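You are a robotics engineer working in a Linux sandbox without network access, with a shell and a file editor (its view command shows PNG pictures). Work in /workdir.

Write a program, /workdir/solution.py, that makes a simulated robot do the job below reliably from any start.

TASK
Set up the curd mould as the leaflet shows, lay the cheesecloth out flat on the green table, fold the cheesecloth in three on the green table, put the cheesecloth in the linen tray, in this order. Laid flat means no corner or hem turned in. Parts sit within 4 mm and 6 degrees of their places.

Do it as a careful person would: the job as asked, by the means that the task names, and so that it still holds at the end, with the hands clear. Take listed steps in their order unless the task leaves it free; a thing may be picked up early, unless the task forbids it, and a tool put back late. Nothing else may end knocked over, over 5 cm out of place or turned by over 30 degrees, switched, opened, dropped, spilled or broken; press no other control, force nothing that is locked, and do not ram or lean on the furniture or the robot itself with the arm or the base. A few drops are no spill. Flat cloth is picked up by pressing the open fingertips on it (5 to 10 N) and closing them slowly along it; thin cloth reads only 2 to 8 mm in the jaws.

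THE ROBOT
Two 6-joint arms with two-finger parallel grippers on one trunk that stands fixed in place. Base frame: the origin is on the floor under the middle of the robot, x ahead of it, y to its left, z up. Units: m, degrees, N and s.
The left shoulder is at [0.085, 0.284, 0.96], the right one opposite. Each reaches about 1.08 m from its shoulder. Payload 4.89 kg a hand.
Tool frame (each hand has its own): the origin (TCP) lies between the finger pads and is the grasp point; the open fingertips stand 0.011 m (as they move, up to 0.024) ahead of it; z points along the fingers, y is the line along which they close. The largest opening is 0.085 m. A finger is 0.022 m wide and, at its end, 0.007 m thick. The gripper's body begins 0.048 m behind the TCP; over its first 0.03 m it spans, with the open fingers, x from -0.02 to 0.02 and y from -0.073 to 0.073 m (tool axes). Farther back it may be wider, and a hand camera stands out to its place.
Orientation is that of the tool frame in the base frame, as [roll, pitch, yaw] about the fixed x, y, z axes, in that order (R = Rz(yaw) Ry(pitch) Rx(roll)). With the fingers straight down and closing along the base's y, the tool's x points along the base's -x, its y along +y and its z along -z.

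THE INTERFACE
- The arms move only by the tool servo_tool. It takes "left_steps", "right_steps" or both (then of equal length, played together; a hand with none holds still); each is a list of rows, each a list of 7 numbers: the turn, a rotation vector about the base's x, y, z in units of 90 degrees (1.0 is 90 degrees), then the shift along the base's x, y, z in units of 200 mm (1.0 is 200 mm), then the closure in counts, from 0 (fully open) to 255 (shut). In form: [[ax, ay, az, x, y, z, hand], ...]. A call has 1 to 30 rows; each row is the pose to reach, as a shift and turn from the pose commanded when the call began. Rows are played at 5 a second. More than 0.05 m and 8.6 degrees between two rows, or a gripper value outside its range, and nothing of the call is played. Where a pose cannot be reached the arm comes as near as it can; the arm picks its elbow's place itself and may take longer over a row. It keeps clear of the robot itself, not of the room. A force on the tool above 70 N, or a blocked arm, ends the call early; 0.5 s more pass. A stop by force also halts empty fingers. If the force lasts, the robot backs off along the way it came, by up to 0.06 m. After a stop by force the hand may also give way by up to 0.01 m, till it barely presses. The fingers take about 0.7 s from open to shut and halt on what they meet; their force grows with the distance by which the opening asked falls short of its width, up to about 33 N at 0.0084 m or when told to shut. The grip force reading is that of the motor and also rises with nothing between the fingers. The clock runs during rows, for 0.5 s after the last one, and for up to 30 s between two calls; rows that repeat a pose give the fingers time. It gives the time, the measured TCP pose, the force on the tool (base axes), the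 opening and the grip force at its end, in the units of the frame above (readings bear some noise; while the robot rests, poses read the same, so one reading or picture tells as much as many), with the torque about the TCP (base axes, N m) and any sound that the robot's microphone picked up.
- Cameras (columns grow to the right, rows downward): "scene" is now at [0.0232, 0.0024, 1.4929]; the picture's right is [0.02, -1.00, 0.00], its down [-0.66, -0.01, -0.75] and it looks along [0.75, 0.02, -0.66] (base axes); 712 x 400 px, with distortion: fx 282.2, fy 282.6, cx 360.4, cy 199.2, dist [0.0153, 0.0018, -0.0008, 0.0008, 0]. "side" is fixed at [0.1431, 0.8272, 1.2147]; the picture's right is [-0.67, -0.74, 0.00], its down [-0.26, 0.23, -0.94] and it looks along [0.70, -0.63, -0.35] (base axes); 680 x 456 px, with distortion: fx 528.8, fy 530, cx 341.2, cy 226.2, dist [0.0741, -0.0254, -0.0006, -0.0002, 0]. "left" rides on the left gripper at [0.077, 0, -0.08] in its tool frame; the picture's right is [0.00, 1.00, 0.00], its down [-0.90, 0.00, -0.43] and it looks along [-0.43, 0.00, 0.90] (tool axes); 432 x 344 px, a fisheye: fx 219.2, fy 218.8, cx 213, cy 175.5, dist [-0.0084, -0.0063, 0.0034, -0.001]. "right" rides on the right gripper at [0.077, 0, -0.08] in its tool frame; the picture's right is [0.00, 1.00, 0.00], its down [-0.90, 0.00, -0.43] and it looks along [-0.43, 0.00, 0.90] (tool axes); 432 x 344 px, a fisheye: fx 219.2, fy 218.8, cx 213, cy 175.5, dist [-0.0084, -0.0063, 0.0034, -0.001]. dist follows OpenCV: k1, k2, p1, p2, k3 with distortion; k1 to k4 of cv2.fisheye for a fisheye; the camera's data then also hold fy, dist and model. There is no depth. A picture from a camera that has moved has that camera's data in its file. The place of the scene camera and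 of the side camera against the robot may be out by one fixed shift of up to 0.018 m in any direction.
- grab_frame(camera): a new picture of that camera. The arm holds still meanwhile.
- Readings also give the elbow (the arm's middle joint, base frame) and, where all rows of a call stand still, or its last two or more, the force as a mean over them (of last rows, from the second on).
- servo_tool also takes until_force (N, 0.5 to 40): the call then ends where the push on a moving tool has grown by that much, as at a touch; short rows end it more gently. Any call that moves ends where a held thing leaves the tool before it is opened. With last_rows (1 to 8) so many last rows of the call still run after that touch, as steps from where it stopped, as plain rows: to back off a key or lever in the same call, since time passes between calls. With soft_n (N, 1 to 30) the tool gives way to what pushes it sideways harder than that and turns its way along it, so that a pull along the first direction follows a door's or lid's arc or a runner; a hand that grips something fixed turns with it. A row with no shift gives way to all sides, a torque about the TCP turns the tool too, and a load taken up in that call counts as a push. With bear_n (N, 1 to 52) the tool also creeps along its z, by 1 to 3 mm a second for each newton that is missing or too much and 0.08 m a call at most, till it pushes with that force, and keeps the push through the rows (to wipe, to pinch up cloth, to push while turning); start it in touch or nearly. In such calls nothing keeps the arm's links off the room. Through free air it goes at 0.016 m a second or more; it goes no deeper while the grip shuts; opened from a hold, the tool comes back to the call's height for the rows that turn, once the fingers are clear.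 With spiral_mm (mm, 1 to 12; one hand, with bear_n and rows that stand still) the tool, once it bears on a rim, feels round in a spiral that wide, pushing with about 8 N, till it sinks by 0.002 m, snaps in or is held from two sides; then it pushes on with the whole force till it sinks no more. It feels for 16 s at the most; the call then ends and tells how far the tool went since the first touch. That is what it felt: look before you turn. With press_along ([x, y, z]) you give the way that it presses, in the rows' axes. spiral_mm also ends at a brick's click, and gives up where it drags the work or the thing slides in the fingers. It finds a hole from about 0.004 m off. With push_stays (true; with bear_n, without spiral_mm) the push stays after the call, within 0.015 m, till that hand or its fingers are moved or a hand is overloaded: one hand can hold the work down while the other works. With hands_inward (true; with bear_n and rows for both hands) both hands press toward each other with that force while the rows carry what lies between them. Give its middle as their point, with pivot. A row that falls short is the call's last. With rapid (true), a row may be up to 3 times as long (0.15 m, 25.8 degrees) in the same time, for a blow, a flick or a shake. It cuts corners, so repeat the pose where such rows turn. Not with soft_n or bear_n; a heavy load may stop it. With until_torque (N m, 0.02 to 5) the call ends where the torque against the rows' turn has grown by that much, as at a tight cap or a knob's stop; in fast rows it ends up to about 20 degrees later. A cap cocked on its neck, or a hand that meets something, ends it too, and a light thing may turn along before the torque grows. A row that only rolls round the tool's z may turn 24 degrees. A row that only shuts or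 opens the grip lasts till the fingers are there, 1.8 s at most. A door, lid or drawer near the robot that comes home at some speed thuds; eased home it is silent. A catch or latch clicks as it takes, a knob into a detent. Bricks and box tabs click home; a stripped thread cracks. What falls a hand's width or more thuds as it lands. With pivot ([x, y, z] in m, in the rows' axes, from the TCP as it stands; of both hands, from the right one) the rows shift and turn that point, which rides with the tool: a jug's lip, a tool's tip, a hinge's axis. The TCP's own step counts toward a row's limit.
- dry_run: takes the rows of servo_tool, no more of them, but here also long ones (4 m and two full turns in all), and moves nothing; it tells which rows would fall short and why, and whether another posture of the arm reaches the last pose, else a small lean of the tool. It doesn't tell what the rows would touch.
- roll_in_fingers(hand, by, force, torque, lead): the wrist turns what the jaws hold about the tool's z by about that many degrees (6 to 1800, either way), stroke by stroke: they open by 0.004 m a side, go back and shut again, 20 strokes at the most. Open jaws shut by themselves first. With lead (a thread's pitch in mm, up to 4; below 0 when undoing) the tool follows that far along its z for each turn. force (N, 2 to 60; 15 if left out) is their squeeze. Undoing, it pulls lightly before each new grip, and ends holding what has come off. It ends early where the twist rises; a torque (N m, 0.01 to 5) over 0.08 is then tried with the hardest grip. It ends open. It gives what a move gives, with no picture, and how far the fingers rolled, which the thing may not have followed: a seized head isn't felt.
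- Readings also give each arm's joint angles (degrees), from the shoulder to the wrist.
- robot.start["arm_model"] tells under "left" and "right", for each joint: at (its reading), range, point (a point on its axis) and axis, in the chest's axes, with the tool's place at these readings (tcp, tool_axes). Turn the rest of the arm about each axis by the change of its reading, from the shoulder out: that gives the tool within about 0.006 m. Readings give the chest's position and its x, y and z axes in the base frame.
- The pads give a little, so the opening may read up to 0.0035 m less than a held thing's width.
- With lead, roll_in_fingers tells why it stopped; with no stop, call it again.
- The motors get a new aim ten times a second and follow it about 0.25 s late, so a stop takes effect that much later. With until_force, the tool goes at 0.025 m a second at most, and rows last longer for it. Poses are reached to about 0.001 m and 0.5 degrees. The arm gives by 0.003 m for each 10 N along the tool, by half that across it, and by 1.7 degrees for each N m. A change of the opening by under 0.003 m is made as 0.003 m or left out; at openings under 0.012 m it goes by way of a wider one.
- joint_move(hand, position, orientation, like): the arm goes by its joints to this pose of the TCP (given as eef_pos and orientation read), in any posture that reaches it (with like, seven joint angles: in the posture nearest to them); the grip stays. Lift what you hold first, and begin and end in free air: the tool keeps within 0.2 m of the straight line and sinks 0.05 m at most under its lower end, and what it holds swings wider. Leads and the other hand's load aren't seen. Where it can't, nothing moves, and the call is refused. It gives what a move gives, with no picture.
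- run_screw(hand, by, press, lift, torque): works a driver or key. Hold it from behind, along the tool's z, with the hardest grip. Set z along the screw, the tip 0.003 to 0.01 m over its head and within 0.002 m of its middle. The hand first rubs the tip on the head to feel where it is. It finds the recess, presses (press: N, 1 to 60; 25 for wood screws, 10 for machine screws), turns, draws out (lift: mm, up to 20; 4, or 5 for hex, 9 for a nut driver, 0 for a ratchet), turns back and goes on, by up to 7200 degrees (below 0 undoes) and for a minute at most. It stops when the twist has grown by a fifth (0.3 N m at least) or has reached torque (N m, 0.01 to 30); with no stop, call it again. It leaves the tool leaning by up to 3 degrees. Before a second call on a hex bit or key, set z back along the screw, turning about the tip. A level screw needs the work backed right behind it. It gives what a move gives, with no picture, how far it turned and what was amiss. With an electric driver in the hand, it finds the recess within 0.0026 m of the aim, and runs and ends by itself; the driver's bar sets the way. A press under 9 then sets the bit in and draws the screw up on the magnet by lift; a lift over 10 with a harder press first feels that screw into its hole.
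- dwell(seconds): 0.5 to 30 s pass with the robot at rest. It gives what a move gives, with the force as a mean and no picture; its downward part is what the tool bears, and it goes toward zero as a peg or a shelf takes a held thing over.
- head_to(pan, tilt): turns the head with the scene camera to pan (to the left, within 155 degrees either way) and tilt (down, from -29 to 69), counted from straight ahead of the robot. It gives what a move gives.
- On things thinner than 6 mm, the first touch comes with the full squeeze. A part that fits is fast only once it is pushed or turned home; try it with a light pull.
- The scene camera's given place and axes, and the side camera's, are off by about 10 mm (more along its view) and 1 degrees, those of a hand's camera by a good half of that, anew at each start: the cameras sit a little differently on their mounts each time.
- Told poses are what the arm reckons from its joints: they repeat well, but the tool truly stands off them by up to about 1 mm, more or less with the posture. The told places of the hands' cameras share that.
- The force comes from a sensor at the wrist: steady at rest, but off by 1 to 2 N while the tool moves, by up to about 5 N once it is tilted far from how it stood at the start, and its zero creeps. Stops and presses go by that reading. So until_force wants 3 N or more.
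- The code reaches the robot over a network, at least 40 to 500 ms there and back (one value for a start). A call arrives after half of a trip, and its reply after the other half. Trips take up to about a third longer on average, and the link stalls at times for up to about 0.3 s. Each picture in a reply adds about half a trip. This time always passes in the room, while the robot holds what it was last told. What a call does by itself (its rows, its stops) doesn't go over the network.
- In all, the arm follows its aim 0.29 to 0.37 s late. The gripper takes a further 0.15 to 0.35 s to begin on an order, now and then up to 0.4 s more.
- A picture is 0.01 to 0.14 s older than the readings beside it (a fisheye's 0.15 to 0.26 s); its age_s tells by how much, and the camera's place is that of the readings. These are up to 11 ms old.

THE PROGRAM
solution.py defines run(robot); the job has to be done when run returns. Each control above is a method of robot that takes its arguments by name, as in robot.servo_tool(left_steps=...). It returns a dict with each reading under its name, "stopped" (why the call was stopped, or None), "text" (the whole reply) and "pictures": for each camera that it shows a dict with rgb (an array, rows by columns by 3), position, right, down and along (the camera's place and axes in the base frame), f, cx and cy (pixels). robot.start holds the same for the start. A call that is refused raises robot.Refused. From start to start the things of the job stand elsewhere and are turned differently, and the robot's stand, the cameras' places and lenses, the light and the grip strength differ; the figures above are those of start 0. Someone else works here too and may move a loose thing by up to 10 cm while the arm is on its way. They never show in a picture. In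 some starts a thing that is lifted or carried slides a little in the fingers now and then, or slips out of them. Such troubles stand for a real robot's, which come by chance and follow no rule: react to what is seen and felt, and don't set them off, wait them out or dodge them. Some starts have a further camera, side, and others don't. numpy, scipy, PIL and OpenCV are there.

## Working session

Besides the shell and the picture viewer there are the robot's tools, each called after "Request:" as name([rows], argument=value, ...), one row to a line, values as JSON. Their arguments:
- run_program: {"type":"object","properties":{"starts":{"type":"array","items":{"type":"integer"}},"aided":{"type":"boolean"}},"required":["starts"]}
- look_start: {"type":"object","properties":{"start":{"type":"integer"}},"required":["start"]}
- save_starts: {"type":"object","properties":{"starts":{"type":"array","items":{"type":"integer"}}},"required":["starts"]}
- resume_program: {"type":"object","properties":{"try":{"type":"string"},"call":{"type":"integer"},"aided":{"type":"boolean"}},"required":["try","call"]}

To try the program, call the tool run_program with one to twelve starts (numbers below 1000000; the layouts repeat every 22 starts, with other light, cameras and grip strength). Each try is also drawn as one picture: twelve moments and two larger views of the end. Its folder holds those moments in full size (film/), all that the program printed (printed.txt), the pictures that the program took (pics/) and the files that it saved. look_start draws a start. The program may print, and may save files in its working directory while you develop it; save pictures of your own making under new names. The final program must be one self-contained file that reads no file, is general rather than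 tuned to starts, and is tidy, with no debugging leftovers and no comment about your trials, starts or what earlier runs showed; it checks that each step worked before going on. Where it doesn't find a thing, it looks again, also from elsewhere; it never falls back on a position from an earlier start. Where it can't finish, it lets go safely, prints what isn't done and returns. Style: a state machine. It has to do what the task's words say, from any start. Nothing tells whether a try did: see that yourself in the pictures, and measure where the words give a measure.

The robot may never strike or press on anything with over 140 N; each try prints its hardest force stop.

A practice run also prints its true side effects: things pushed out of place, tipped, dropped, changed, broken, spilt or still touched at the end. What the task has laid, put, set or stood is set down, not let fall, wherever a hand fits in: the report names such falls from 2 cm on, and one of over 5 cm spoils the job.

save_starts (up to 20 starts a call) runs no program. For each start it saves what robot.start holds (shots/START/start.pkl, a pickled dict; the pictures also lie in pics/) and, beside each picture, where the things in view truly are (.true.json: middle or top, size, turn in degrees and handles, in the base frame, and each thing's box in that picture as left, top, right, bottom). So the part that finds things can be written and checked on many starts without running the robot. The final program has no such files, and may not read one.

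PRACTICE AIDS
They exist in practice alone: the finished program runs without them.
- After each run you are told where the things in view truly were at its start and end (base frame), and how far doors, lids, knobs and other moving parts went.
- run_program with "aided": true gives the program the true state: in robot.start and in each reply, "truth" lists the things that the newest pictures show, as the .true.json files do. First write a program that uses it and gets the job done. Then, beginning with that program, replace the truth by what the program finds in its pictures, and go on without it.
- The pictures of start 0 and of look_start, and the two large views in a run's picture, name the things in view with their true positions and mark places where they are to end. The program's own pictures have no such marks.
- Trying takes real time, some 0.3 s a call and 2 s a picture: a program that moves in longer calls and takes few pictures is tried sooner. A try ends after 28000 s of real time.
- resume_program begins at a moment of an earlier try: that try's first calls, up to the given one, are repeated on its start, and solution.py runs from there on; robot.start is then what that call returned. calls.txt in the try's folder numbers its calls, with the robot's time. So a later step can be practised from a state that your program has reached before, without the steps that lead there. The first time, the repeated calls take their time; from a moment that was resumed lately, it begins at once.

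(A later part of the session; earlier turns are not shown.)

```bash
cd /workdir && cat dev/src/d1_cloth.py dev/src/e1_room.py
```

```text
# ---------------------------------------------------------------- the cloth in a picture

CLOTH = 0.316                            # the cheesecloth's side
MARGIN = (0.031, 0.049)                  # the first blue line runs this far inside a hem


class Vertex:
    """A point that juts out of the cloth's outline, with how much it looks like one of the cloth's own corners."""

    def __init__(self, xy, arms, likeness, height=0.0):
        self.xy, self.arms, self.likeness, self.height = xy, arms, likeness, height
        self.inward = unit(arms[0] + arms[1])
        self.angle = np.degrees(np.arccos(np.clip(arms[0] @ arms[1], -1, 1)))


class Sight:
    """The cloth as one view shows it, drawn on a chart at the table's level."""

    def __init__(self, view, chart, hidden):
        self.view, self.chart = view, chart
        colours, self.seen = view.sample(chart.points)
        colours = cv2.GaussianBlur(colours, (0, 0), 0.8)
        red, green, blue = np.moveaxis(colours, -1, 0)
        self.table = self.seen & (np.abs(view.not_table(colours)) < 0.13) & (blue / green < view.green[2] + 0.1)
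        pale = self.seen & ~hidden & ((blue - view.green[2] * green) / (green + 15) > 0.085) & (red < 1.2 * green)
        pale = ndimage.binary_opening(ndimage.binary_closing(pale, iterations=2), iterations=2)
        labels, count = ndimage.label(pale)
        areas = np.bincount(labels.ravel(), minlength=2)[1:] * chart.step ** 2
        self.mask = ndimage.binary_fill_holes(labels == 1 + np.argmax(areas)) if count else pale
        self.area = self.mask.sum() * chart.step ** 2
        self.blueness = (blue - red) / (blue + red)
        self.outline = np.zeros((0, 2))
        self.vertices = []
        if self.area > 0.002:
            self.blueness -= np.percentile(self.blueness[self.mask], 35)
            self.outline = self.trace()
            self.vertices = self.find_vertices()

    def trace(self):
        """The outline, a point every millimetre."""
        contours = cv2.findContours(self.mask.astype(np.uint8), cv2.RETR_EXTERNAL, cv2.CHAIN_APPROX_NONE)[0]
        points = ndimage.gaussian_filter1d(self.chart.place(max(contours, key=len)[:, 0]), 1.2, axis=0, mode='wrap')
        length = np.r_[0, np.cumsum(size(np.diff(points, axis=0)))]
        return np.stack([np.interp(np.arange(0, length[-1], 0.001), length, points[:, k]) for k in (0, 1)], -1)

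    def find_vertices(self):
        points = self.outline
        back, ahead = np.roll(points, 16, axis=0) - points, np.roll(points, -16, axis=0) - points
        sharpness = np.sum(unit(back) * unit(ahead), axis=1)
        sharpness[self.chart.read(self.mask, points + 0.006 * unit(unit(back) + unit(ahead))) < 0.5] = -1
        peaks = (sharpness == ndimage.maximum_filter1d(sharpness, 25, mode='wrap')) & (sharpness > -0.8)
        return [self.vertex(index) for index in np.flatnonzero(peaks) if self.shows(points[index])]

    def shows(self, xy):
        return self.chart.read(self.seen, xy + 0.015 * heading(np.arange(0, 360, 45))).min() > 0.5

    def raised(self, xy, heights):
        """Where what shows at xy on the chart truly is, if it stands so high over the table."""
        return xy + np.outer(heights, self.view.place[:2] - xy) / (self.view.place[2] - self.chart.z)

    def vertex(self, index):
        tip, arms, middles, bends = self.outline[index], [], [], []
        for way in (-1, 1):
            side = self.outline.take(index + way * np.arange(5, 27), axis=0, mode='wrap')
            arm = np.linalg.svd(side - side.mean(axis=0))[2][0]
            arms.append(arm * np.sign(arm @ (side.mean(axis=0) - tip)))
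            middles.append(side.mean(axis=0))
            bends.append(np.std(side @ left_of(arm)))
        vertex = Vertex(tip, arms, 0.0)
        if 60 < vertex.angle < 120:
            reach = np.linalg.solve(np.transpose([arms[0], -arms[1]]), middles[1] - middles[0])
            meet = middles[0] + reach[0] * arms[0]
            shape = (np.exp(-((vertex.angle - 90) / 20) ** 2) * np.exp(-(max(bends) / 0.0014) ** 2)
                     * np.exp(-(max(size(meet - tip) - 0.0035, 0) / 0.003) ** 2))
            lines = [self.line_inside(meet, a, b) for a, b in (arms, arms[::-1])]
            vertex = Vertex(meet if size(meet - tip) < 0.007 else tip, arms,
                            shape * self.plain(meet, arms) * (0.15 + 0.3 * sum(lines) + 0.25 * min(lines)))
        return vertex

    def line_inside(self, tip, hem, across):
        """How clearly (0 to 1) a blue line runs beside a hem at the cloth's margin."""
        depths = np.arange(0.022, 0.058, 0.001)
        places = tip + depths[:, None, None] * across + np.arange(0.005, 0.026, 0.002)[None, :, None] * hem
        profile = np.mean((self.chart.read(self.blueness, places) * self.chart.read(self.mask, places)), axis=1)
        ridge = profile[7:-7] - np.maximum(profile[:-14], profile[14:])
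        return float(np.clip(ridge[(depths[7:-7] > MARGIN[0]) & (depths[7:-7] < MARGIN[1])].max() / 0.05, 0, 1))

    def plain(self, tip, arms):
        """How free of blue (0 to 1) the square between a corner and its first lines is."""
        steps = np.arange(0.004, 0.027, 0.002)
        places = tip + steps[:, None, None] * arms[0] + steps[None, :, None] * arms[1]
        return float(np.clip(1.5 - np.percentile(self.chart.read(self.blueness, places), 93) / 0.04, 0, 1))


class Cloth:
    """The cloth as several views show it together: its footprint, and its vertices with their heights."""

    def __init__(self, sights):
        self.sights, self.chart = sights, sights[0].chart
        shown, denied = (np.any(layers, axis=0) for layers in
                         zip(*((sight.mask, sight.table & ~sight.mask) for sight in sights)))
        self.mask = shown & ~denied
        self.area = self.mask.sum() * self.chart.step ** 2
        self.found = self.area > 0.002
        if self.found:
            self.points = self.chart.xy[self.mask]
            self.middle = self.points.mean(axis=0)
            self.box = cv2.boxPoints(cv2.minAreaRect(self.points.astype(np.float32))).astype(float)
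            self.sides = size(self.box - np.roll(self.box, 1, axis=0))[:2]
            self.vertices = self.merge_vertices()

    def merge_vertices(self):
        heights = np.arange(0, 0.05, 0.002)
        left = sorted(((vertex, sight, sight.raised(vertex.xy, heights)) for sight in self.sights
                       for vertex in sight.vertices), key=lambda entry: (-round(entry[0].likeness, 1), entry[0].angle))
        merged = []
        while left:
            vertex, sight, ray = left.pop(0)
            misses = np.array([np.min([size(entry[2] - ray) for entry in left if entry[1] is other]
                                      + [np.full(len(heights), 0.008)], axis=0) for other in self.sights])
            k = np.argmin(misses.sum(axis=0) + 0.04 * heights)
            same = [(vertex, sight, ray)] + [entry for entry in left if size(entry[2][k] - ray[k]) < 0.008]
            left = [entry for entry in left if size(entry[2][k] - ray[k]) >= 0.008]
            best = sorted([entry[0].likeness for entry in same] + [0.0])[-2:]
            if all(size(ray[k] - other.xy) > 0.015 for other in merged):
                merged.append(Vertex(np.mean([entry[2][k] for entry in same], axis=0), vertex.arms, np.mean(best), heights[k]))
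        return merged

    def corners(self):
        """The vertices nearest to the corners of the box round it."""
        return [min(self.vertices, key=lambda vertex: size(vertex.xy - corner)) for corner in self.box]

    def lies_flat(self):
        """Whether it covers its whole square, with four square corners lying low."""
        if self.area < 0.92 * CLOTH ** 2 or len(self.vertices) < 4:
            return False
        corners = self.corners()
        places = np.array([corner.xy for corner in corners])
        return (size(places - np.roll(places, 1, axis=0)).min() > CLOTH - 0.022
                and size(places - np.roll(places, 2, axis=0)).min() > 1.414 * CLOTH - 0.02
                and all(abs(corner.angle - 90) < 20 and corner.height < 0.02 for corner in corners))

    def lies_folded(self):
        """Whether it is a tidy strip, a third as wide as it is long."""
        return (abs(self.sides.min() - CLOTH / 3) < 0.025 and abs(self.sides.max() - CLOTH) < 0.03
                and self.area > 0.8 * self.sides.prod())

# ---------------------------------------------------------------- the table and what stands on it

USUAL_LEVEL = 0.74                       # only to aim the first look; the table's height is then felt
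LOOKOUTS = {'left': [(0.80, 0.30), (0.72, 0.42), (0.76, 0.10), (0.86, 0.40)],
            'right': [(0.80, -0.27), (0.74, -0.45), (0.74, -0.05), (0.84, -0.35)]}
TOPS = {'board': 0.026, 'mould': 0.058, 'follower': 0.045, 'tray': 0.03}
WATCHER = {'board': 'left', 'mould': 'left', 'follower': 'left', 'tray': 'right'}


class Missing(Exception):
    """Something can't be found or reached."""


class Room:
    """What is known of the table and the things on it, and the looks that find them."""

    def __init__(self, arms):
        self.arms = arms
        self.level = USUAL_LEVEL
        self.mounts = {hand: np.zeros(6) for hand in HANDS}
        self.things = {}
        self.leaflet = []
        self.edge = self.end = None      # x of the table's near edge, y of its left end

    def view(self, hand):
        return View(self.arms.picture(hand), self.mounts[hand])

    def hover(self, hand, xy, height, yaw=0.0):
        """A pose with open fingers over a place, leaning as far as reach and the wall at the table's end ask."""
        lean = 0.0 if self.end is None else np.clip(200 * (xy[1] - self.end + 0.17), 0, 30)
        pose = reaching(hand, Pose([*xy, self.level + height], yaw, (0, lean)))
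        if pose is None:
            raise Missing('a place is out of reach')
        return pose

    def rest(self, hand):
        return Pose([0.56, 0.4 * SIDE[hand], self.level + 0.28])

    def travel(self, poses, height=0.14):
        """Go to poses by way of free air."""
        starts = {hand: self.arms.pose(hand) for hand in poses}
        legs = [{hand: pose.at_height(max(pose.tip[2], self.level + height)) for hand, pose in ends.items()}
                for ends in (starts, poses)]
        self.arms.go(*legs, poses)

    def feel_level(self):
        """Touch a bare spot of the table to learn its height."""
        self.travel({hand: self.hover(hand, LOOKOUTS[hand][0], 0.31) for hand in HANDS})
        chart = Chart(0.5, 0.9, -0.6, 0.1, self.level, 0.005)
        bare = ndimage.distance_transform_edt(np.pad(ndimage.binary_closing(
            colour_layers(self.view('right'), chart)[0], iterations=2), 1))[1:-1, 1:-1] * chart.step
        if bare.max() < 0.05:
            raise Missing('no bare spot on the table')
        above = self.hover('right', chart.xy[np.unravel_index(np.argmax(bare), bare.shape)], 0.07).but(opening=SHUT)
        self.travel({'right': above})
        if not self.arms.go({'right': above.shifted(z=-0.14), 'step': 0.005}, until_force=4):
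            raise Missing('the table')
        self.arms.stay(['right'], 3, bear_n=4, press_along=[0, 0, -1])
        self.level = self.arms.pose('right').tip[2]
        self.arms.go({'right': above})

    def calibrate(self, kind):
        """Find a thing from above, then learn the camera's place on the hand by looking at it from three sides."""
        hand = WATCHER[kind]
        height, ahead = (0.12, 0.025) if kind == 'board' else (0.24, 0.0)
        for lookout in LOOKOUTS[hand]:
            self.travel({hand: self.hover(hand, lookout, 0.31)})
            pictures = [self.arms.picture(hand)]
            for guess in guesses(kind, View(pictures[0]), self.level, count=1):
                for yaw in (-85, 0, 85):
                    self.travel({hand: self.hover(hand, guess.xy + ahead * heading(yaw), height, yaw)}, height)
                    pictures.append(self.arms.picture(hand))
                thing, error = fit_outline(guess, pictures, np.zeros(6), calibrate=True)
                if thing.seen > 0.45:
                    self.things[kind], self.mounts[hand] = thing, error
                    return View(pictures[0], error)
        raise Missing('the ' + kind)

    def measure_table(self, view):
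        """The table's near edge and left end, and where the leaflet stands."""
        chart = Chart(0.4, 1.15, view.place[1] - 0.45, view.place[1] + 0.6, self.level, 0.003)
        table, _, white, _ = colour_layers(view, chart)
        table = ndimage.binary_opening(table, iterations=2)
        self.edge = float(np.median(chart.xy[np.argmax(table, axis=0), 0, 0][table.any(axis=0)]))
        self.end = float(np.percentile(chart.xy[table][:, 1], 99.8))
        for mould in guesses('mould', view, self.level):
            white &= ~self.covered(view, chart, [mould], 0.012)
        labels = ndimage.label(ndimage.binary_opening(white, iterations=1))[0]
        for label in range(1, labels.max() + 1):
            points = chart.xy[labels == label]
            front = np.percentile(points[:, 0], 1)
            foot = points[points[:, 0] < front + 0.025, 1]
            if np.ptp(foot) > 0.12 and front > self.things['board'].xy[0] and foot.max() > self.things['board'].xy[1]:
                self.leaflet += [Solid([front + 0.1 + back, foot.min() + 0.25], self.level + top, (0.1, 0.25))
                                 for back, top in ((0.0, 0.09), (0.03, 0.18), (0.06, 0.27))]

    def covered(self, view, chart, things, margin):
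        """The part of a chart that things hide from a view."""
        hidden = np.zeros(chart.xy.shape[:2], np.uint8)
        for thing in things:
            flat = view.on_level(thing.placed(SHAPES[thing.kind]), chart.z)[:, :2]
            cv2.fillConvexPoly(hidden, cv2.convexHull(np.int32((flat - chart.origin)[:, ::-1] / chart.step)), 1)
        return ndimage.distance_transform_edt(1 - hidden) * chart.step < margin if things else hidden > 0

    def refit(self, thing, picture, play=STANDING):
        return fit_outline(thing, [picture], self.mounts[WATCHER[thing.kind]], play)[0]

    def find(self, kind):
        """Look for a thing on the table: where it was, then from the lookouts, and last from close above it."""
        hand = WATCHER[kind]
        height, ahead = (0.26, 0.0) if kind == 'tray' else (0.13, 0.035)
        lookouts = list(LOOKOUTS[hand])
        thing = self.things.pop(kind, None)
        for _ in range(8):
            if thing is None and not lookouts:
                break
            self.travel({hand: self.hover(hand, lookouts.pop(0), 0.31) if thing is None
                         else self.hover(hand, thing.xy + [ahead, 0], height)}, 0.13)
            was, thing = thing, spot(kind, self.arms.picture(hand), self.mounts[hand], self.level)
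            if was is not None and thing is not None and size(thing.xy - was.xy) < 0.03:
                self.things[kind] = thing
                return thing
        raise Missing('the ' + kind)

    def solids(self, without=()):
        """What the hands have to keep off."""
        solids = list(self.leaflet)
        for kind, thing in self.things.items():
            if kind in without:
                continue
            top, half = thing.foot[2] + TOPS[kind], SHAPES[kind][:, :2].max(axis=0)
            if kind == 'follower':
                solids += [Solid(thing.xy, top, radius=0.013), Solid(thing.xy, thing.foot[2] + 0.013, radius=half[0])]
            else:
                solids.append(Solid(thing.xy, top, radius=half[0]) if kind == 'mould' else Solid(thing.xy, top, half, thing.yaw))
        return solids

    def allows(self, hand, pose, without=()):
        return pose is not None and within_reach(hand, pose) and room_for(pose, self.solids(without), self.level) > 0.004

    def lane(self):
        """The y of the right and left bounds of the free stretch of table between the tray and the board."""
        tray, board = (self.things[kind].placed(SHAPES[kind])[:, 1] for kind in ('tray', 'board'))
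        return tray.max(), board.min()

    def sight(self, hand, chart):
        view = self.view(hand)
        hidden = self.covered(view, chart, [self.things[kind] for kind in ('mould',) if kind in self.things], 0.006)
        for solid in self.leaflet[:1]:
            hidden |= solid.beside(chart.xy) < 0.012
        hidden |= (chart.xy[..., 0] < self.edge - 0.002) | (chart.xy[..., 1] < self.things['tray'].xy[1] - 0.11)
        return Sight(view, chart, hidden)

    def look_at_cloth(self):
        """Look over the lane with both hands, from its near and from its far part."""
        middle = np.mean(self.lane())
        chart = Chart(self.edge - 0.03, self.edge + 0.55, middle - 0.36, middle + 0.36, self.level + 0.001, 0.00125)
        sights = []
        for ahead, height in ((0.31, 0.17), (0.13, 0.17), (0.2, 0.29)):
            self.travel({hand: self.hover(hand, [self.edge + ahead, middle + 0.11 * SIDE[hand]], height) for hand in HANDS})
            sights += [self.sight(hand, chart) for hand in HANDS]
        cloth = Cloth(sights)
        if not cloth.found:
            raise Missing('the cheesecloth')
        return cloth
```

```bash
cd /workdir && cat dev/src/f1_parts.py dev/src/g1_handler.py
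```

```text
# ---------------------------------------------------------------- setting up the mould

class Fitter:
    """Takes a part of the curd mould with the left hand and sets it into the part below it."""

    SEATS = {'mould': ('board', 0.018), 'follower': ('mould', 0.0375)}     # the part below, the seat's height in it
    WIDTHS = {'mould': (0.003, 0.012), 'follower': (0.017, 0.032)}         # what the jaws read when they hold it

    def __init__(self, room):
        self.room, self.arms = room, room.arms

    def holds(self, kind):
        low, high = self.WIDTHS[kind]
        return low < self.arms.width('left') < high

    def grips(self, thing):
        """Ways to take it, the best first: the mould by its wall, the follower by its knob."""
        for turn in (0, -30, 30, -60, 60, -90, 90, -120, 120, 180):
            if thing.kind == 'mould':
                out = heading(turn - 90)
                yield Pose(thing.placed([0, 0, 0.041]) + np.r_[0.041 * out, 0], wrap(turn, 180),
                           np.degrees(-thing.up[:2]) - 7.5 * out, 0.034)
            elif abs(turn) <= 90:
                yield Pose(thing.placed([0, 0, 0.018]), turn, np.degrees(-thing.up[:2]), 0.055)

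    def take(self, thing):
        """Grip it and lift it a little. Returns whether it is in the hand."""
        grip = next((grip for grip in self.grips(thing) if self.room.allows('left', grip, [thing.kind])), None)
        if grip is None:
            raise Missing('a way to grip the ' + thing.kind)
        above = grip.shifted(z=0.04)
        self.room.travel({'left': above.but(opening=OPEN)}, 0.13)
        again = self.room.refit(thing, self.arms.picture('left'))
        if again.seen < 0.4 or size(again.xy - thing.xy) > 0.005:
            return False
        self.arms.go({'left': above, 'rows': 2})
        if not self.arms.go({'left': grip, 'step': 0.005}, until_force=5):
            self.arms.go({'left': grip.but(opening=SHUT), 'rows': 3}, {'rows': 2})
            if self.holds(thing.kind):
                self.in_hand = grip, thing
                self.arms.go({'left': grip.but(opening=SHUT).shifted(z=0.012), 'step': 0.006})
                if self.holds(thing.kind):
                    return True
        self.release(grip.opening)
        return False

    def held(self):
        """Where the part in the hand is now."""
        (then, thing), now = self.in_hand, self.arms.pose('left')
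        turn = now.turn * then.turn.inv()
        return Thing(thing.kind, now.tcp + turn.apply(thing.foot - then.tcp), turn * thing.turn)

    def pose_for(self, foot):
        """The hand's pose that holds the part upright with its foot there."""
        thing, now = self.held(), self.arms.pose('left')
        turn = Rot.from_rotvec(np.cross(thing.up, [0, 0, 1]))
        return Pose.of(foot + turn.apply(now.tcp - thing.foot), turn * now.turn, SHUT, now.yaw)

    def carry(self, base):
        """Bring the part low over what lies on the way, till it hangs just over its base."""
        thing = self.held()
        solids = self.room.solids([thing.kind])[len(self.room.leaflet):]
        way = np.linspace(thing.xy, base.xy, max(2, int(size(base.xy - thing.xy) / 0.01)))
        heights = np.max([np.where(solid.beside(way) < 0.06, solid.top, self.room.level) for solid in solids], axis=0)
        heights = ndimage.maximum_filter1d(heights, 3) + 0.011
        legs = [{'left': self.pose_for(np.r_[way[i], z]), 'step': 0.025}
                for i in range(len(way) - 1) if i == 0 or heights[i] != heights[i + 1]
                for z in (heights[i], heights[i + 1])]
        self.arms.go(*legs, {'left': self.pose_for(np.r_[base.xy, heights[-1]]), 'step': 0.025})

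    def set_into(self, kind):
        """With the part in the hand: line it up over its base by sight, lower it till it stands, and let go."""
        base_kind, seat = self.SEATS[kind]
        for _ in range(6):
            base = self.room.things[base_kind]
            self.carry(base)
            if not self.holds(kind):
                break
            picture = self.arms.picture('left')
            thing = self.room.refit(self.held(), picture, LOOSE)
            if thing.seen > 0.35:
                self.in_hand = self.arms.pose('left'), thing
            again = self.room.refit(base, picture)
            if again.seen < 0.2 or size(again.xy - base.xy) > 0.005:
                break
            if size(self.held().xy - base.xy) > 0.004:
                continue
            over = self.pose_for(np.r_[base.xy, base.foot[2] + TOPS[base_kind] + 0.005])
            self.arms.go({'left': over})
            self.arms.go({'left': self.pose_for(base.foot + [0, 0, seat - 0.008]), 'step': 0.003}, until_force=4)
            if self.holds(kind) and self.held().foot[2] < base.foot[2] + seat + 0.004:
                self.room.things[kind] = self.held()
                self.release()
                return True
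        self.put_down(kind)
        return False

    def put_down(self, kind):
        """Stand what the hand may still hold on the table, where it was taken from."""
        if self.holds(kind):
            home = self.room.things[kind]
            self.carry(home)
            self.arms.go({'left': self.pose_for(home.foot - [0, 0, 0.01]), 'step': 0.004}, until_force=4)
        self.release()

    def release(self, opening=None):
        now = self.arms.pose('left')
        now = now.but(opening=opening or max(self.arms.width('left'), 0.008) + 0.022)
        self.arms.go({'left': now, 'rows': 3}, {'rows': 2}, {'left': now.shifted(z=0.06), 'step': 0.02})

    def look_at_seat(self):
        """Look at the board from above. Returns the picture, and the mould if it is on the board, else None."""
        board = self.room.things['board']
        self.room.travel({'left': self.room.hover('left', board.xy + [0.04, 0], 0.16)}, 0.13)
        picture = self.arms.picture('left')
        again = self.room.refit(board, picture)
        if again.seen < 0.3 or size(again.xy - board.xy) > 0.005:
            self.room.find('board')
            return self.look_at_seat()
        mould = self.room.refit(Thing('mould', again.foot + [0, 0, self.SEATS['mould'][1]]), picture)
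        self.room.things['board'] = again
        if mould.seen < 0.55:
            return picture, None
        self.room.things['mould'] = mould
        return picture, mould

    def covered(self, picture, mould):
        """Whether the follower lies within the mould: wood all round inside the rim, and the rim all white."""
        view = View(picture, self.room.mounts['left'])
        inside, rim = (view.not_table(view.sample(mould.placed(circle(*ring))[None])[0]) for ring in ((0.028, 0.05), (0.0445, 0.058)))
        return np.mean(inside > 0.55) > 0.9 and np.mean(rim < 0.55) > 0.9

# ---------------------------------------------------------------- handling the cloth

class Pinch:
    """A hand's pose on the cloth, the way from its outer to its inner finger, and the vertex that it takes."""

    def __init__(self, pose, inward, vertex=None):
        self.pose, self.inward, self.vertex = pose, inward, vertex


class Handler:
    """Pinches the cloth up from the table and lays it down again."""

    OPENING, INSET = 0.062, 0.03

    def __init__(self, room):
        self.room, self.arms = room, room.arms
        self.random = np.random.default_rng(0)

    def holds(self, hand):
        return self.arms.openings[hand] < 0 and self.arms.width(hand) > 0.0007

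    def pinches(self, hand, vertex):
        """The ways in which a hand can take a vertex: closing toward it, or askew where things are in the way."""
        for skew in (0, -40, 40):
            inward = heading(bearing(vertex.inward) + skew)
            middle = vertex.xy + self.INSET * unit(inward + 0.5 * vertex.inward)
            for yaw in sorted((wrap(bearing(inward) + turn) for turn in (-90, 90)), key=abs):
                pose = reaching(hand, Pose([*middle, self.room.level], yaw, opening=self.OPENING), level=True)
                if self.room.allows(hand, pose) and (middle - self.OPENING / 2 * inward)[0] > self.room.edge:
                    yield Pinch(pose, inward, vertex)

    def pinch(self, pinches, keep_inner=True):
        """Press the open fingertips on the cloth and close them slowly. Returns the hands that hold cloth."""
        poses = {hand: pinch.pose for hand, pinch in pinches.items()}
        self.room.travel({hand: pose.shifted(z=0.07) for hand, pose in poses.items()})
        self.arms.go({**{hand: pose.shifted(z=0.012) for hand, pose in poses.items()}, 'step': 0.02})
        for _ in range(3):
            self.arms.stay(poses, 5, **PRESS)
            if all(self.arms.force(hand)[2] > 3.5 for hand in poses):
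                break
        shifts = {hand: pinch.inward * pinch.pose.opening / 2 * keep_inner for hand, pinch in pinches.items()}
        self.arms.go({**{hand: self.arms.pose(hand).shifted(shifts[hand]).but(opening=SHUT) for hand in poses}, 'rows': 8},
                     **PRESS)
        self.arms.go({**{hand: self.arms.pose(hand).shifted(z=0.025) for hand in poses}, 'step': 0.008})
        return [hand for hand in poses if self.holds(hand)]

    def let_go(self, hands, outward=None):
        """Open the fingers, moving them outward meanwhile so that the inner one stays, and rise."""
        opened = {hand: self.arms.pose(hand).shifted(0.025 * outward[hand] if outward else (0, 0)).but(opening=0.055)
                  for hand in hands}
        self.arms.go({**opened, 'rows': 4}, {'rows': 2}, {**{hand: pose.shifted(z=0.09) for hand, pose in opened.items()}, 'step': 0.03})

    # -- one hand

    def plan_trail(self, cloth):
        """The vertex to hang the cloth by: a corner if one shows, else a point that juts out far."""
        def merit(vertex):
            return vertex.likeness + size(vertex.xy - cloth.middle) - 3 * vertex.height + self.random.uniform(0, 0.1)

        spare = [Vertex(cloth.middle + 0.03 * heading(way), [-heading(way)] * 2, 0.0) for way in (180, 135, 225, 90)]
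        for vertex in sorted(cloth.vertices, key=merit, reverse=True) + spare:
            for hand in sorted(HANDS, key=lambda hand: size(vertex.xy - shoulder(hand)[:2])):
                for pinch in self.pinches(hand, vertex):
                    return {hand: pinch}
        raise Missing('a way to reach the cheesecloth')

    def trail(self, hand):
        """Let the cloth hang out from one hand, and lay it down the lane from far to near."""
        room, now = self.room, self.arms.pose(hand)
        middle, side = np.mean(room.lane()), SIDE[hand]
        yaw = float(np.clip(now.yaw, -90, 90))
        high = room.level + 0.46
        near = Pose([room.edge + 0.05, middle - 0.05 * side, room.level + 0.01], yaw, opening=SHUT)
        far = next(pose for ahead in np.arange(0.44, 0.1, -0.02)
                   if (pose := reaching(hand, Pose([room.edge + ahead, middle + 0.06 * side, high], yaw, opening=SHUT))))
        near = reaching(hand, near)
        self.arms.go({hand: reaching(hand, now.but(lean=(0, 0)).at_height(room.level + 0.3)) or now.at_height(room.level + 0.3)},
                     {hand: far}, {'rows': 3})
        way = [reaching(hand, far.toward(near, share).but(lean=(0, 0))) for share in np.linspace(0, 1, 7)[1:]]
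        self.arms.go(*({hand: pose, 'step': 0.03} for pose in way))
        self.let_go([hand], {hand: np.array([-0.5, 0])})

    # -- two hands

    def laying(self, hand, x, half_span, height, yaw):
        tip = [self.room.edge + x, np.mean(self.room.lane()) + SIDE[hand] * half_span, self.room.level + height]
        return reaching(hand, Pose(tip, yaw, opening=SHUT))

    LAYS = {True: [(-0.04, 0.38), (-0.04, 0.14), (0.02, 0.036), (0.16, 0.03), (0.3, 0.02), (0.32, 0.008)],
            False: [(0.4, 0.35), (0.31, 0.27), (0.22, 0.19), (0.13, 0.1), (0.07, 0.03), (0.045, 0.008)]}

    def plan_pair(self, vertices):
        """How both hands take these vertices and lay the cloth so that the corners needn't be twisted.
        Returns the pinches, the yaws for laying, and whether it is drawn away from the robot; or None."""
        turn = wrap(90 - bearing(vertices['left'].xy - vertices['right'].xy))
        if abs(turn) > 115:
            return None
        turned = {hand: bearing(vertex.inward) + turn for hand, vertex in vertices.items()}
        away = sum(heading(way)[0] for way in turned.values()) < 0.3
        options = {}
        for hand, vertex in vertices.items():
            natural = -SIDE[hand] * (135 if away else 45)
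            twist = turn + wrap(natural - turned[hand])
            options[hand] = [(pinch, pinch.pose.yaw + twist) for pinch in self.pinches(hand, vertex) if all(
                self.room.allows(hand, self.laying(hand, x, 0.14, height, pinch.pose.yaw + twist))
                for x, height in self.LAYS[away])]
        for (left, left_yaw), (right, right_yaw) in itertools.product(options['left'], options['right']):
            plan = {'left': left, 'right': right}, {'left': left_yaw, 'right': right_yaw}, away
            shut = {hand: pinch.pose.shifted(0.03 * pinch.inward).but(opening=SHUT) for hand, pinch in plan[0].items()}
            if min(gap_between(poses['left'], poses['right']) for poses in self.lifting(shut, plan[1])) > 0.015 \
                    and gap_between(left.pose, right.pose) > 0.015:
                return plan
        return None

    def lifting(self, poses, yaws):
        """The way from where both hands hold the cloth to where it hangs between them over the lane."""
        left, right = poses['left'].tip, poses['right'].tip
        start = np.r_[(left + right) / 2, bearing(left - right), size(left - right) / 2]
        end = np.r_[self.room.edge + 0.17, np.mean(self.room.lane()), self.room.level + 0.38, 90, min(start[4], 0.12)]
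        end[3] = start[3] + wrap(end[3] - start[3])
        way = []
        for rise, share in ((0, 0), (0.3, 0), (0.5, 0.15), (0.7, 0.35), (0.9, 0.6), (1, 0.8), (1, 1)):
            x, y, z, angle, half = start + (end - start) * [share, share, rise, share, share]
            upright = {hand: Pose([*([x, y] + SIDE[hand] * half * heading(angle)), z],
                                  pose.yaw + (yaws[hand] - pose.yaw) * share, opening=SHUT) for hand, pose in poses.items()}
            way.append({hand: reaching(hand, pose) or pose for hand, pose in upright.items()} if rise else poses)
        return way

    def plan_spread(self, cloth):
        """The pair of vertices most likely to be the two ends of a hem, and its plan; or None."""
        ranked = []
        for left, right in itertools.permutations(cloth.vertices, 2):
            span = size(left.xy - right.xy)
            if 0.14 < span < CLOTH + 0.012 and max(left.likeness, right.likeness) > 0.25:
                line = unit(right.xy - left.xy)
                facing = max(arm @ line for arm in left.arms) + max(-arm @ line for arm in right.arms)
                merit = (left.likeness + 0.1) * (right.likeness + 0.1) * (0.2 + span) * (2.2 + facing)
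                outward = left_of(line) @ (left.inward + right.inward) < 0.3
                ranked.append((merit * (1.0 if outward else 0.7) * self.random.uniform(0.85, 1), left, right))
        for _, left, right in sorted(ranked, key=lambda entry: -entry[0])[:12]:
            plan = self.plan_pair({'left': left, 'right': right})
            if plan:
                return plan
        return None

    def spread(self, yaws, away):
        """Lift the cloth with both hands, draw it taut and lay it along the lane. Returns whether it was laid."""
        self.arms.go(*self.lifting({hand: self.arms.pose(hand) for hand in HANDS}, yaws)[1:], {'rows': 2})
        if not all(map(self.holds, HANDS)):
            return False
        apart = {hand: self.laying(hand, 0.17, 0.165, 0.38, yaws[hand]) for hand in HANDS}
        if not self.arms.go({**apart, 'step': 0.004}, until_force=3) or not all(map(self.holds, HANDS)):
            return False
        half = (self.arms.pose('left').tip - self.arms.pose('right').tip)[1] / 2 - 0.002
        legs = [{hand: self.laying(hand, x, half, height, yaws[hand]) for hand in HANDS} for x, height in self.LAYS[away]]
        self.arms.go(*legs[:2], *({**leg, 'step': 0.03} for leg in legs[2:-1]), {**legs[-1], 'step': 0.01})
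        self.let_go(HANDS, {hand: heading(SIDE[hand] * (45 if away else 135)) for hand in HANDS})
        return True

    def drop_to_one(self, keep):
        """Go on with one hand: the other lets go, and the cloth is trailed down."""
        other = OTHER[keep]
        now = self.arms.pose(other).but(opening=OPEN)
        self.arms.go({other: now, 'rows': 3}, {other: now.shifted(z=0.06)})
        self.room.travel({other: self.room.rest(other)})
        self.trail(keep)

    # -- folding

    def fold(self, cloth):
        """Pinch a ridge along the third line and carry it over to the hem on the tray's side."""
        corners = np.array(sorted((corner.xy for corner in cloth.corners()), key=lambda xy: xy[0]))
        ends = [pair[np.argsort(-pair[:, 1])] for pair in (corners[:2], corners[2:])]
        along = unit(ends[1].mean(axis=0) - ends[0].mean(axis=0))
        ways = [unit(pair[1] - pair[0]) for pair in ends]
        spots = [pair[1] - way * CLOTH * 2 / 3 + along * inset for pair, way, inset in zip(ends, ways, (0.02, -0.02))]
        plans = []
        for hands in (HANDS, HANDS[::-1]):
            arcs = {hand: [reaching(hand, Pose([*(spot + way * 0.075 * (1 - np.cos(a)) + along * slack * (a > 0)),
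                                                self.room.level + (0.065 * np.sin(a) + 0.004 + 0.012 * a / np.pi) * (a > 0)],
                                               bearing(way) + 90, opening=SHUT), level=a == 0)
                           for a in np.linspace(0, np.pi, 13)]
                    for hand, spot, way, slack in zip(hands, spots, ways, (0.002, -0.002))}
            if all(pose is not None for arc in arcs.values() for pose in arc):
                plans.append((max(size(pose.lean) for arc in arcs.values() for pose in arc), arcs))
        if not plans:
            return False
        arcs = min(plans, key=lambda plan: plan[0])[1]
        held = self.pinch({hand: Pinch(arc[0].but(opening=0.067), ways[0]) for hand, arc in arcs.items()}, keep_inner=False)
        if len(held) == 2:
            self.arms.go(*({hand: arc[i] for hand, arc in arcs.items()} for i in range(2, 13)))
        self.let_go(HANDS)
        return len(held) == 2
```

```bash
cd /workdir && cat dev/src/h1_job.py dev/hooks.py dev/build.py dev/x1.py dev/load.py dev/t_held.py; ls dev runs
```

```text
# ---------------------------------------------------------------- the job

class Job:
    """The state machine. Each state is a method that returns the next state's name."""

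    VISITS = {'survey': 3, 'check_mould': 16, 'check_cloth': 30}
    STEPS = ['the curd mould set up', 'the cheesecloth laid flat', 'the cheesecloth folded in three',
             'the cheesecloth in the tray']

    def __init__(self, robot):
        self.arms = Arms(robot)
        self.room = Room(self.arms)
        self.fitter, self.handler = Fitter(self.room), Handler(self.room)
        self.done = 0                    # how many of the steps hold
        self.cloth = self.plan = None
        self.areas = []

    def survey(self):
        self.room.feel_level()
        self.room.calibrate('tray')
        self.room.travel({'right': self.room.rest('right')})
        self.room.measure_table(self.room.calibrate('board'))
        self.room.find('follower')
        return 'check_mould'

    def check_mould(self):
        picture, mould = self.fitter.look_at_seat()
        if mould is None or size(mould.xy - self.room.things['board'].xy) > 0.0035:
            self.plan = mould or self.room.find('mould')
            return 'fit_part'
        if not self.fitter.covered(picture, mould):
            self.plan = self.room.find('follower')
            return 'fit_part'
        self.done = 1
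        return 'check_cloth'

    def fit_part(self):
        if self.fitter.take(self.plan):
            self.fitter.set_into(self.plan.kind)
        return 'check_mould'

    def check_cloth(self):
        self.cloth = self.room.look_at_cloth()
        if self.cloth.lies_flat():
            self.done = 2
            return 'fold'
        self.areas.append(self.cloth.area)
        stuck = len(self.areas) > 3 and max(self.areas[-3:]) < min(self.areas[-4] + 0.005, 0.8 * CLOTH ** 2)
        self.plan = None if stuck else self.handler.plan_spread(self.cloth)
        return 'spread' if self.plan else 'trail'

    def trail(self):
        self.areas.clear()
        pinches = self.handler.plan_trail(self.cloth)
        hand, = pinches
        self.room.travel({OTHER[hand]: self.room.rest(OTHER[hand])})
        if self.handler.pinch(pinches):
            self.handler.trail(hand)
        else:
            self.handler.let_go([hand])
        return 'check_cloth'

    def spread(self):
        pinches, yaws, away = self.plan
        if len(self.handler.pinch(pinches)) < 2:
            self.handler.let_go(HANDS)
        elif not self.handler.spread(yaws, away):
            self.handler.drop_to_one(max(HANDS, key=lambda hand: (self.handler.holds(hand), pinches[hand].vertex.likeness)))
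        return 'check_cloth'

    def fold(self):
        if not self.handler.fold(self.cloth):
            return 'check_cloth'
        self.cloth = self.room.look_at_cloth()
        if not self.cloth.lies_folded():
            return 'check_cloth'
        self.done = 3
        return 'finish'

    def finish(self):
        self.room.travel({hand: self.room.rest(hand) for hand in HANDS})
        for step in self.STEPS[self.done:]:
            print('Not done:', step)

    def run(self, state='survey'):
        visits = collections.Counter()
        while state:
            visits[state] += 1
            if visits[state] > self.VISITS.get(state, 99):
                state = 'finish'
            state = getattr(self, state)()


def run(robot):
    Job(robot).run()

# ======== development hooks
import os, time, pickle, json, traceback
np.set_printoptions(precision=3, suppress=True, linewidth=200)
_LOG = open('log.txt', 'w'); _T0 = time.time(); _N = [0]; START = int(os.getcwd().split('start')[-1])
def note(*a): print(*a, file=_LOG, flush=True)
_TRUTH = {}
def _truth(o):
    for t in o.get('truth', []): _TRUTH[t['name']] = t
class _Robot:
    def __init__(s, r): s._r = r; s.start = r.start; s.Refused = r.Refused; _truth(r.start)
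    def __getattr__(s, name):
        f = getattr(s._r, name)
        def call(**k):
            o = f(**k); _N[0] += 1; _truth(o)
            if name == 'servo_tool':
                hs = [h for h in HANDS if h + '_steps' in k]
                note('#%d t=%.0f r=%.0f' % (_N[0], o['time_s'], time.time() - _T0), 'n%d' % len(k[hs[0] + '_steps']), ','.join(x for x in k if 'steps' not in x and x != 'press_along'),
                     *['%s %s F%s w%.4f g%.0f' % (h[0].upper(), o[h + '_eef_pos'], o[h + '_wrist_force'], o[h + '_width'], o[h + '_grip_force']) for h in hs], o['stopped'] or '')
            elif name == 'grab_frame':
                fn = sorted(f for f in os.listdir('pics') if f.endswith('png'))[-1] if os.path.isdir('pics') else ''
                _PICS.append(fn)
            return o
        return call
_PICS = []
_NAMES = {'board': 'draining board', 'mould': 'white curd mould', 'follower': 'wooden follower', 'tray': 'linen tray'}
def _err(th):
    t = _TRUTH.get(_NAMES[th.kind])
    if not t: return '%s %s seen %.2f' % (th.kind, th.foot, th.seen)
    c = th.placed([0, 0, TOPS[th.kind] / 2])
    return '%s err %s tilt %.1f/%s seen %.2f' % (th.kind, np.round((c - t['centre']) * 1000, 1), th.tilt, t.get('tilt'), th.seen)
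def _wrap(cls, name, after=None, before=None):
    f = getattr(cls, name)
    def g(s, *a, **k):
        if before: before(s, *a, **k)
        r = f(s, *a, **k)
        if after: after(s, r, *a, **k)
        return r
    setattr(cls, name, g)
_wrap(Room, 'refit', lambda s, r, *a: note('   refit', _PICS[-1], _err(r)))
_wrap(Room, 'find', lambda s, r, *a: note('   found', _PICS[-1], _err(r)))
_wrap(Room, 'calibrate', lambda s, r, k: note('   calib', _err(s.things[k]), np.degrees(s.mounts[WATCHER[k]][:3]), s.mounts[WATCHER[k]][3:] * 1000, s.level))
_wrap(Room, 'measure_table', lambda s, r, *a: note('   table', s.edge, s.end, s.lane(), [(x.xy - x.half) for x in s.leaflet[::3]]))
_LOOKS = []; _SUM = []
def _vs(v):
    t = _TRUTH.get('cheesecloth'); k = ''
    if t:
        d = size(np.array(t['own_corners'])[:, :2] - v.xy)
        k = ''.join('c%d' % i for i in np.flatnonzero(d < 0.015))
    return '%s(%.2f,%.2f h%.0f a%.0f l%.2f)' % (k, *v.xy, v.height * 1000, v.angle, v.likeness)
def _look(s, c):
    t = _TRUTH.get('cheesecloth'); n = len(c.sights)
    note('   LOOK', len(_LOOKS), _PICS[-n], 'area %.2f' % (c.area / CLOTH ** 2), c.sides, 'flat', c.lies_flat(), t and (t['lies_open'], t['top_z'], t['own_corners']), *[_vs(v) for v in c.vertices if v.likeness > 0.1])
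    _LOOKS.append(dict(pics=_PICS[-n:], truth=t, call=_N[0], room={k: v for k, v in vars(s).items() if k != 'arms'}))
    _SUM.append('%d' % round(100 * c.area / CLOTH ** 2))
    pickle.dump(_plain(_LOOKS), open('looks.pkl', 'wb'))
def _plain(x):
    if isinstance(x, Thing): return ('Thing', x.kind, x.foot.tolist(), x.turn.as_rotvec().tolist())
    if isinstance(x, Solid): return ('Solid', x.xy.tolist(), float(x.top), x.half.tolist())
    if isinstance(x, dict): return {k: _plain(v) for k, v in x.items()}
    if isinstance(x, list): return [_plain(v) for v in x]
    if isinstance(x, np.ndarray): return ('array', x.tolist())
    if isinstance(x, np.generic): return x.item()
    return x
def _unplain(x):
    if isinstance(x, tuple) and x[0] == 'Thing': return Thing(x[1], x[2], Rot.from_rotvec(x[3]))
    if isinstance(x, tuple) and x[0] == 'Solid': return Solid(*x[1:])
    if isinstance(x, tuple) and x[0] == 'array': return np.array(x[1])
    if isinstance(x, dict): return {k: _unplain(v) for k, v in x.items()}
    if isinstance(x, list): return [_unplain(v) for v in x]
    return x
_wrap(Room, 'look_at_cloth', _look)
def _pinched(s, r, pinches, **k):
    note('   PINCH', r, *['%s %s yaw %.0f lean %.0f %s' % (h, p.pose.tip[:2], p.pose.yaw, size(p.pose.lean), _vs(p.vertex) if p.vertex else '') for h, p in pinches.items()])
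    _SUM.append('[' + ' '.join((_vs(p.vertex).split('(')[0] or 'x' if p.vertex else '') + ('+' if h in r else '-') for h, p in pinches.items()) + ']')
    if _LOOKS: _LOOKS[-1]['pinch'] = [[h, p.pose.tip[:2].tolist(), p.inward.tolist(), h in r] for h, p in pinches.items()]; pickle.dump(_plain(_LOOKS), open('looks.pkl', 'wb'))
_wrap(Handler, 'pinch', _pinched)
_wrap(Handler, 'spread', lambda s, r, yaws, away: (note('   SPREAD', r, away, yaws), _SUM.append(('E' if away else 'N') if r else 'fail')))
_wrap(Handler, 'trail', lambda s, r, h: _SUM.append('T'))
_wrap(Fitter, 'take', lambda s, r, t: _SUM.append(t.kind[0] + ('+' if r else '-')))
_wrap(Fitter, 'set_into', lambda s, r, k: _SUM.append('in' if r else 'NOTIN'))
for _s in [n for n, f in vars(Job).items() if callable(f) and n not in ('__init__', 'run')]:
    _wrap(Job, _s, before=lambda s, *a, _s=_s: note('==', _s))
RESUME = None
def dev_job(robot):
    job = Job(_Robot(robot))
    if RESUME:
        vars(job.room).update(_unplain(RESUME['room'])); _N[0] = RESUME['call']
    return job
def main(job): job.run()
def run(robot):
    job = dev_job(robot)
    try: main(job)
    except Exception as e:
        note(traceback.format_exc()); _SUM.append('EXC ' + repr(e)[:80])
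    note('SUM', *_SUM); print(*_SUM, '| done', job.done, 'real %.0f' % (time.time() - _T0))
"""build.py [final | extra.py ...] [RUN:look]"""
import sys,glob,pickle
s=''.join(open(f).read()+'\n' for f in sorted(glob.glob('/workdir/dev/src/*.py'))).rstrip()+'\n'
if sys.argv[1:]!=['final']:
    s+=open('/workdir/dev/hooks.py').read()
    for a in sys.argv[1:]:
        if ':' in a:
            r,k=a.split(':'); L=pickle.load(open(f'/workdir/runs/{r}/looks.pkl','rb'))[int(k)]
            s+='\nRESUME = %r\n'%{'room':L['room'],'call':L['call']}; print('call',L['call'],L['pics'])
        else: s+='\n'+open('/workdir/dev/'+a).read()
compile(s,'solution.py','exec'); open('/workdir/solution.py','w').write(s)
Job.VISITS['check_cloth']=6
import glob,sys,json,pickle,time,os
sys.path.insert(0,'/workdir/dev')
from cam import load
for _f in sorted(glob.glob('/workdir/dev/src/*.py')): exec(compile(open(_f).read(),_f,'exec'))
np.set_printoptions(precision=2,suppress=True,linewidth=170)
NAMES={'board':'draining board','mould':'white curd mould','follower':'wooden follower','tray':'cheese tray'}
def true_things(s):
    T={}
    for f in glob.glob(f'/workdir/shots/{s%22}/pics/*.true.json'):
        for t in json.load(open(f))['things']: T[t['name']]=t
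    out={}
    for k,n in NAMES.items():
        if n in T:
            t=T[n]; c=t.get('centre') or t['top']
            out[k]=Thing(k,[c[0],c[1],0.74],Rot.from_euler('z',t['yaw']+(90 if k=='tray' else 0),degrees=True))
    return out
exec(open('/workdir/dev/load.py').read())
import re
T=[]
for s,n,k in [(6,52,'mould'),(6,56,'mould'),(1,52,'mould'),(1,56,'mould'),(3,52,'mould'),(4,52,'mould'),(2,52,'mould'),(1,85,'follower'),(3,70,'follower'),(4,76,'follower'),(2,72,'follower'),(6,68,'mould')]:
    L=pickle.load(open(f'runs/021_start{s}/looks.pkl','rb'))[0]['room']; e=np.array(L['mounts']['left'][1]); b=L['things']['board'][2]
    p=load(f'runs/021_start{s}/pics/{n:03d}_left.png'); p['shut']=True
    t=Thing(k,[b[0],b[1],0.777 if k=='mould' else 0.827])
    x,_=fit_outline(t,[p],e,LOOSE); print(s,n,(x.foot-t.foot)*1000,np.degrees(x.up[:2]),round(x.seen,2))
    v=View(p,e); im=cv2.resize(p['rgb'][:,:,::-1],None,fx=2,fy=2,interpolation=cv2.INTER_CUBIC)
    for q in v.project(x.placed(x.outline(v)[0])): cv2.circle(im,tuple(np.round(q*2+.5).astype(int)),2,(0,0,255),-1)
    for q in x.edges(v,3)[1]: cv2.circle(im,tuple(np.round(q*2+.5).astype(int)),1,(255,255,0),-1)
    T.append(im[230:590,300:720])
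cv2.imwrite('v/a.png',np.vstack([np.hstack(T[i:i+4]) for i in (0,4,8)]))
dev:
build.py
cam.py
e10.py
e11.py
e12.py
e13.py
e14.py
e15.py
e16.py
e2.py
e3.py
e4.py
e5.py
e6.py
e7.py
e8.py
e9.py
hooks.py
last.py
lib0.py
load.py
sheet.py
src
strip.py
t_cal.py
t_dims.py
t_held.py
t_spot.py
x1.py

runs:
002_start0
003_start0
003_start1
003_start4
003_start5
004_start0
004_start1
004_start11
004_start14
004_start18
004_start2
004_start3
004_start4
004_start5
004_start6
004_start7
004_start9
005_start0
006_start0
007_start115
007_start27
007_start49
007_start5
007_start71
007_start93
008_start0
008_start12
008_start2
008_start3
008_start8
008_start9
009_start0
010_start0
011_start0
012_start0
013_start0
014_start0
015_start0
016_start0
017_start0
018_start0
019_start0
020_start0
021_start0
021_start1
021_start10
021_start12
021_start2
021_start3
021_start4
021_start5
021_start6
021_start7
021_start8
021_start9
```

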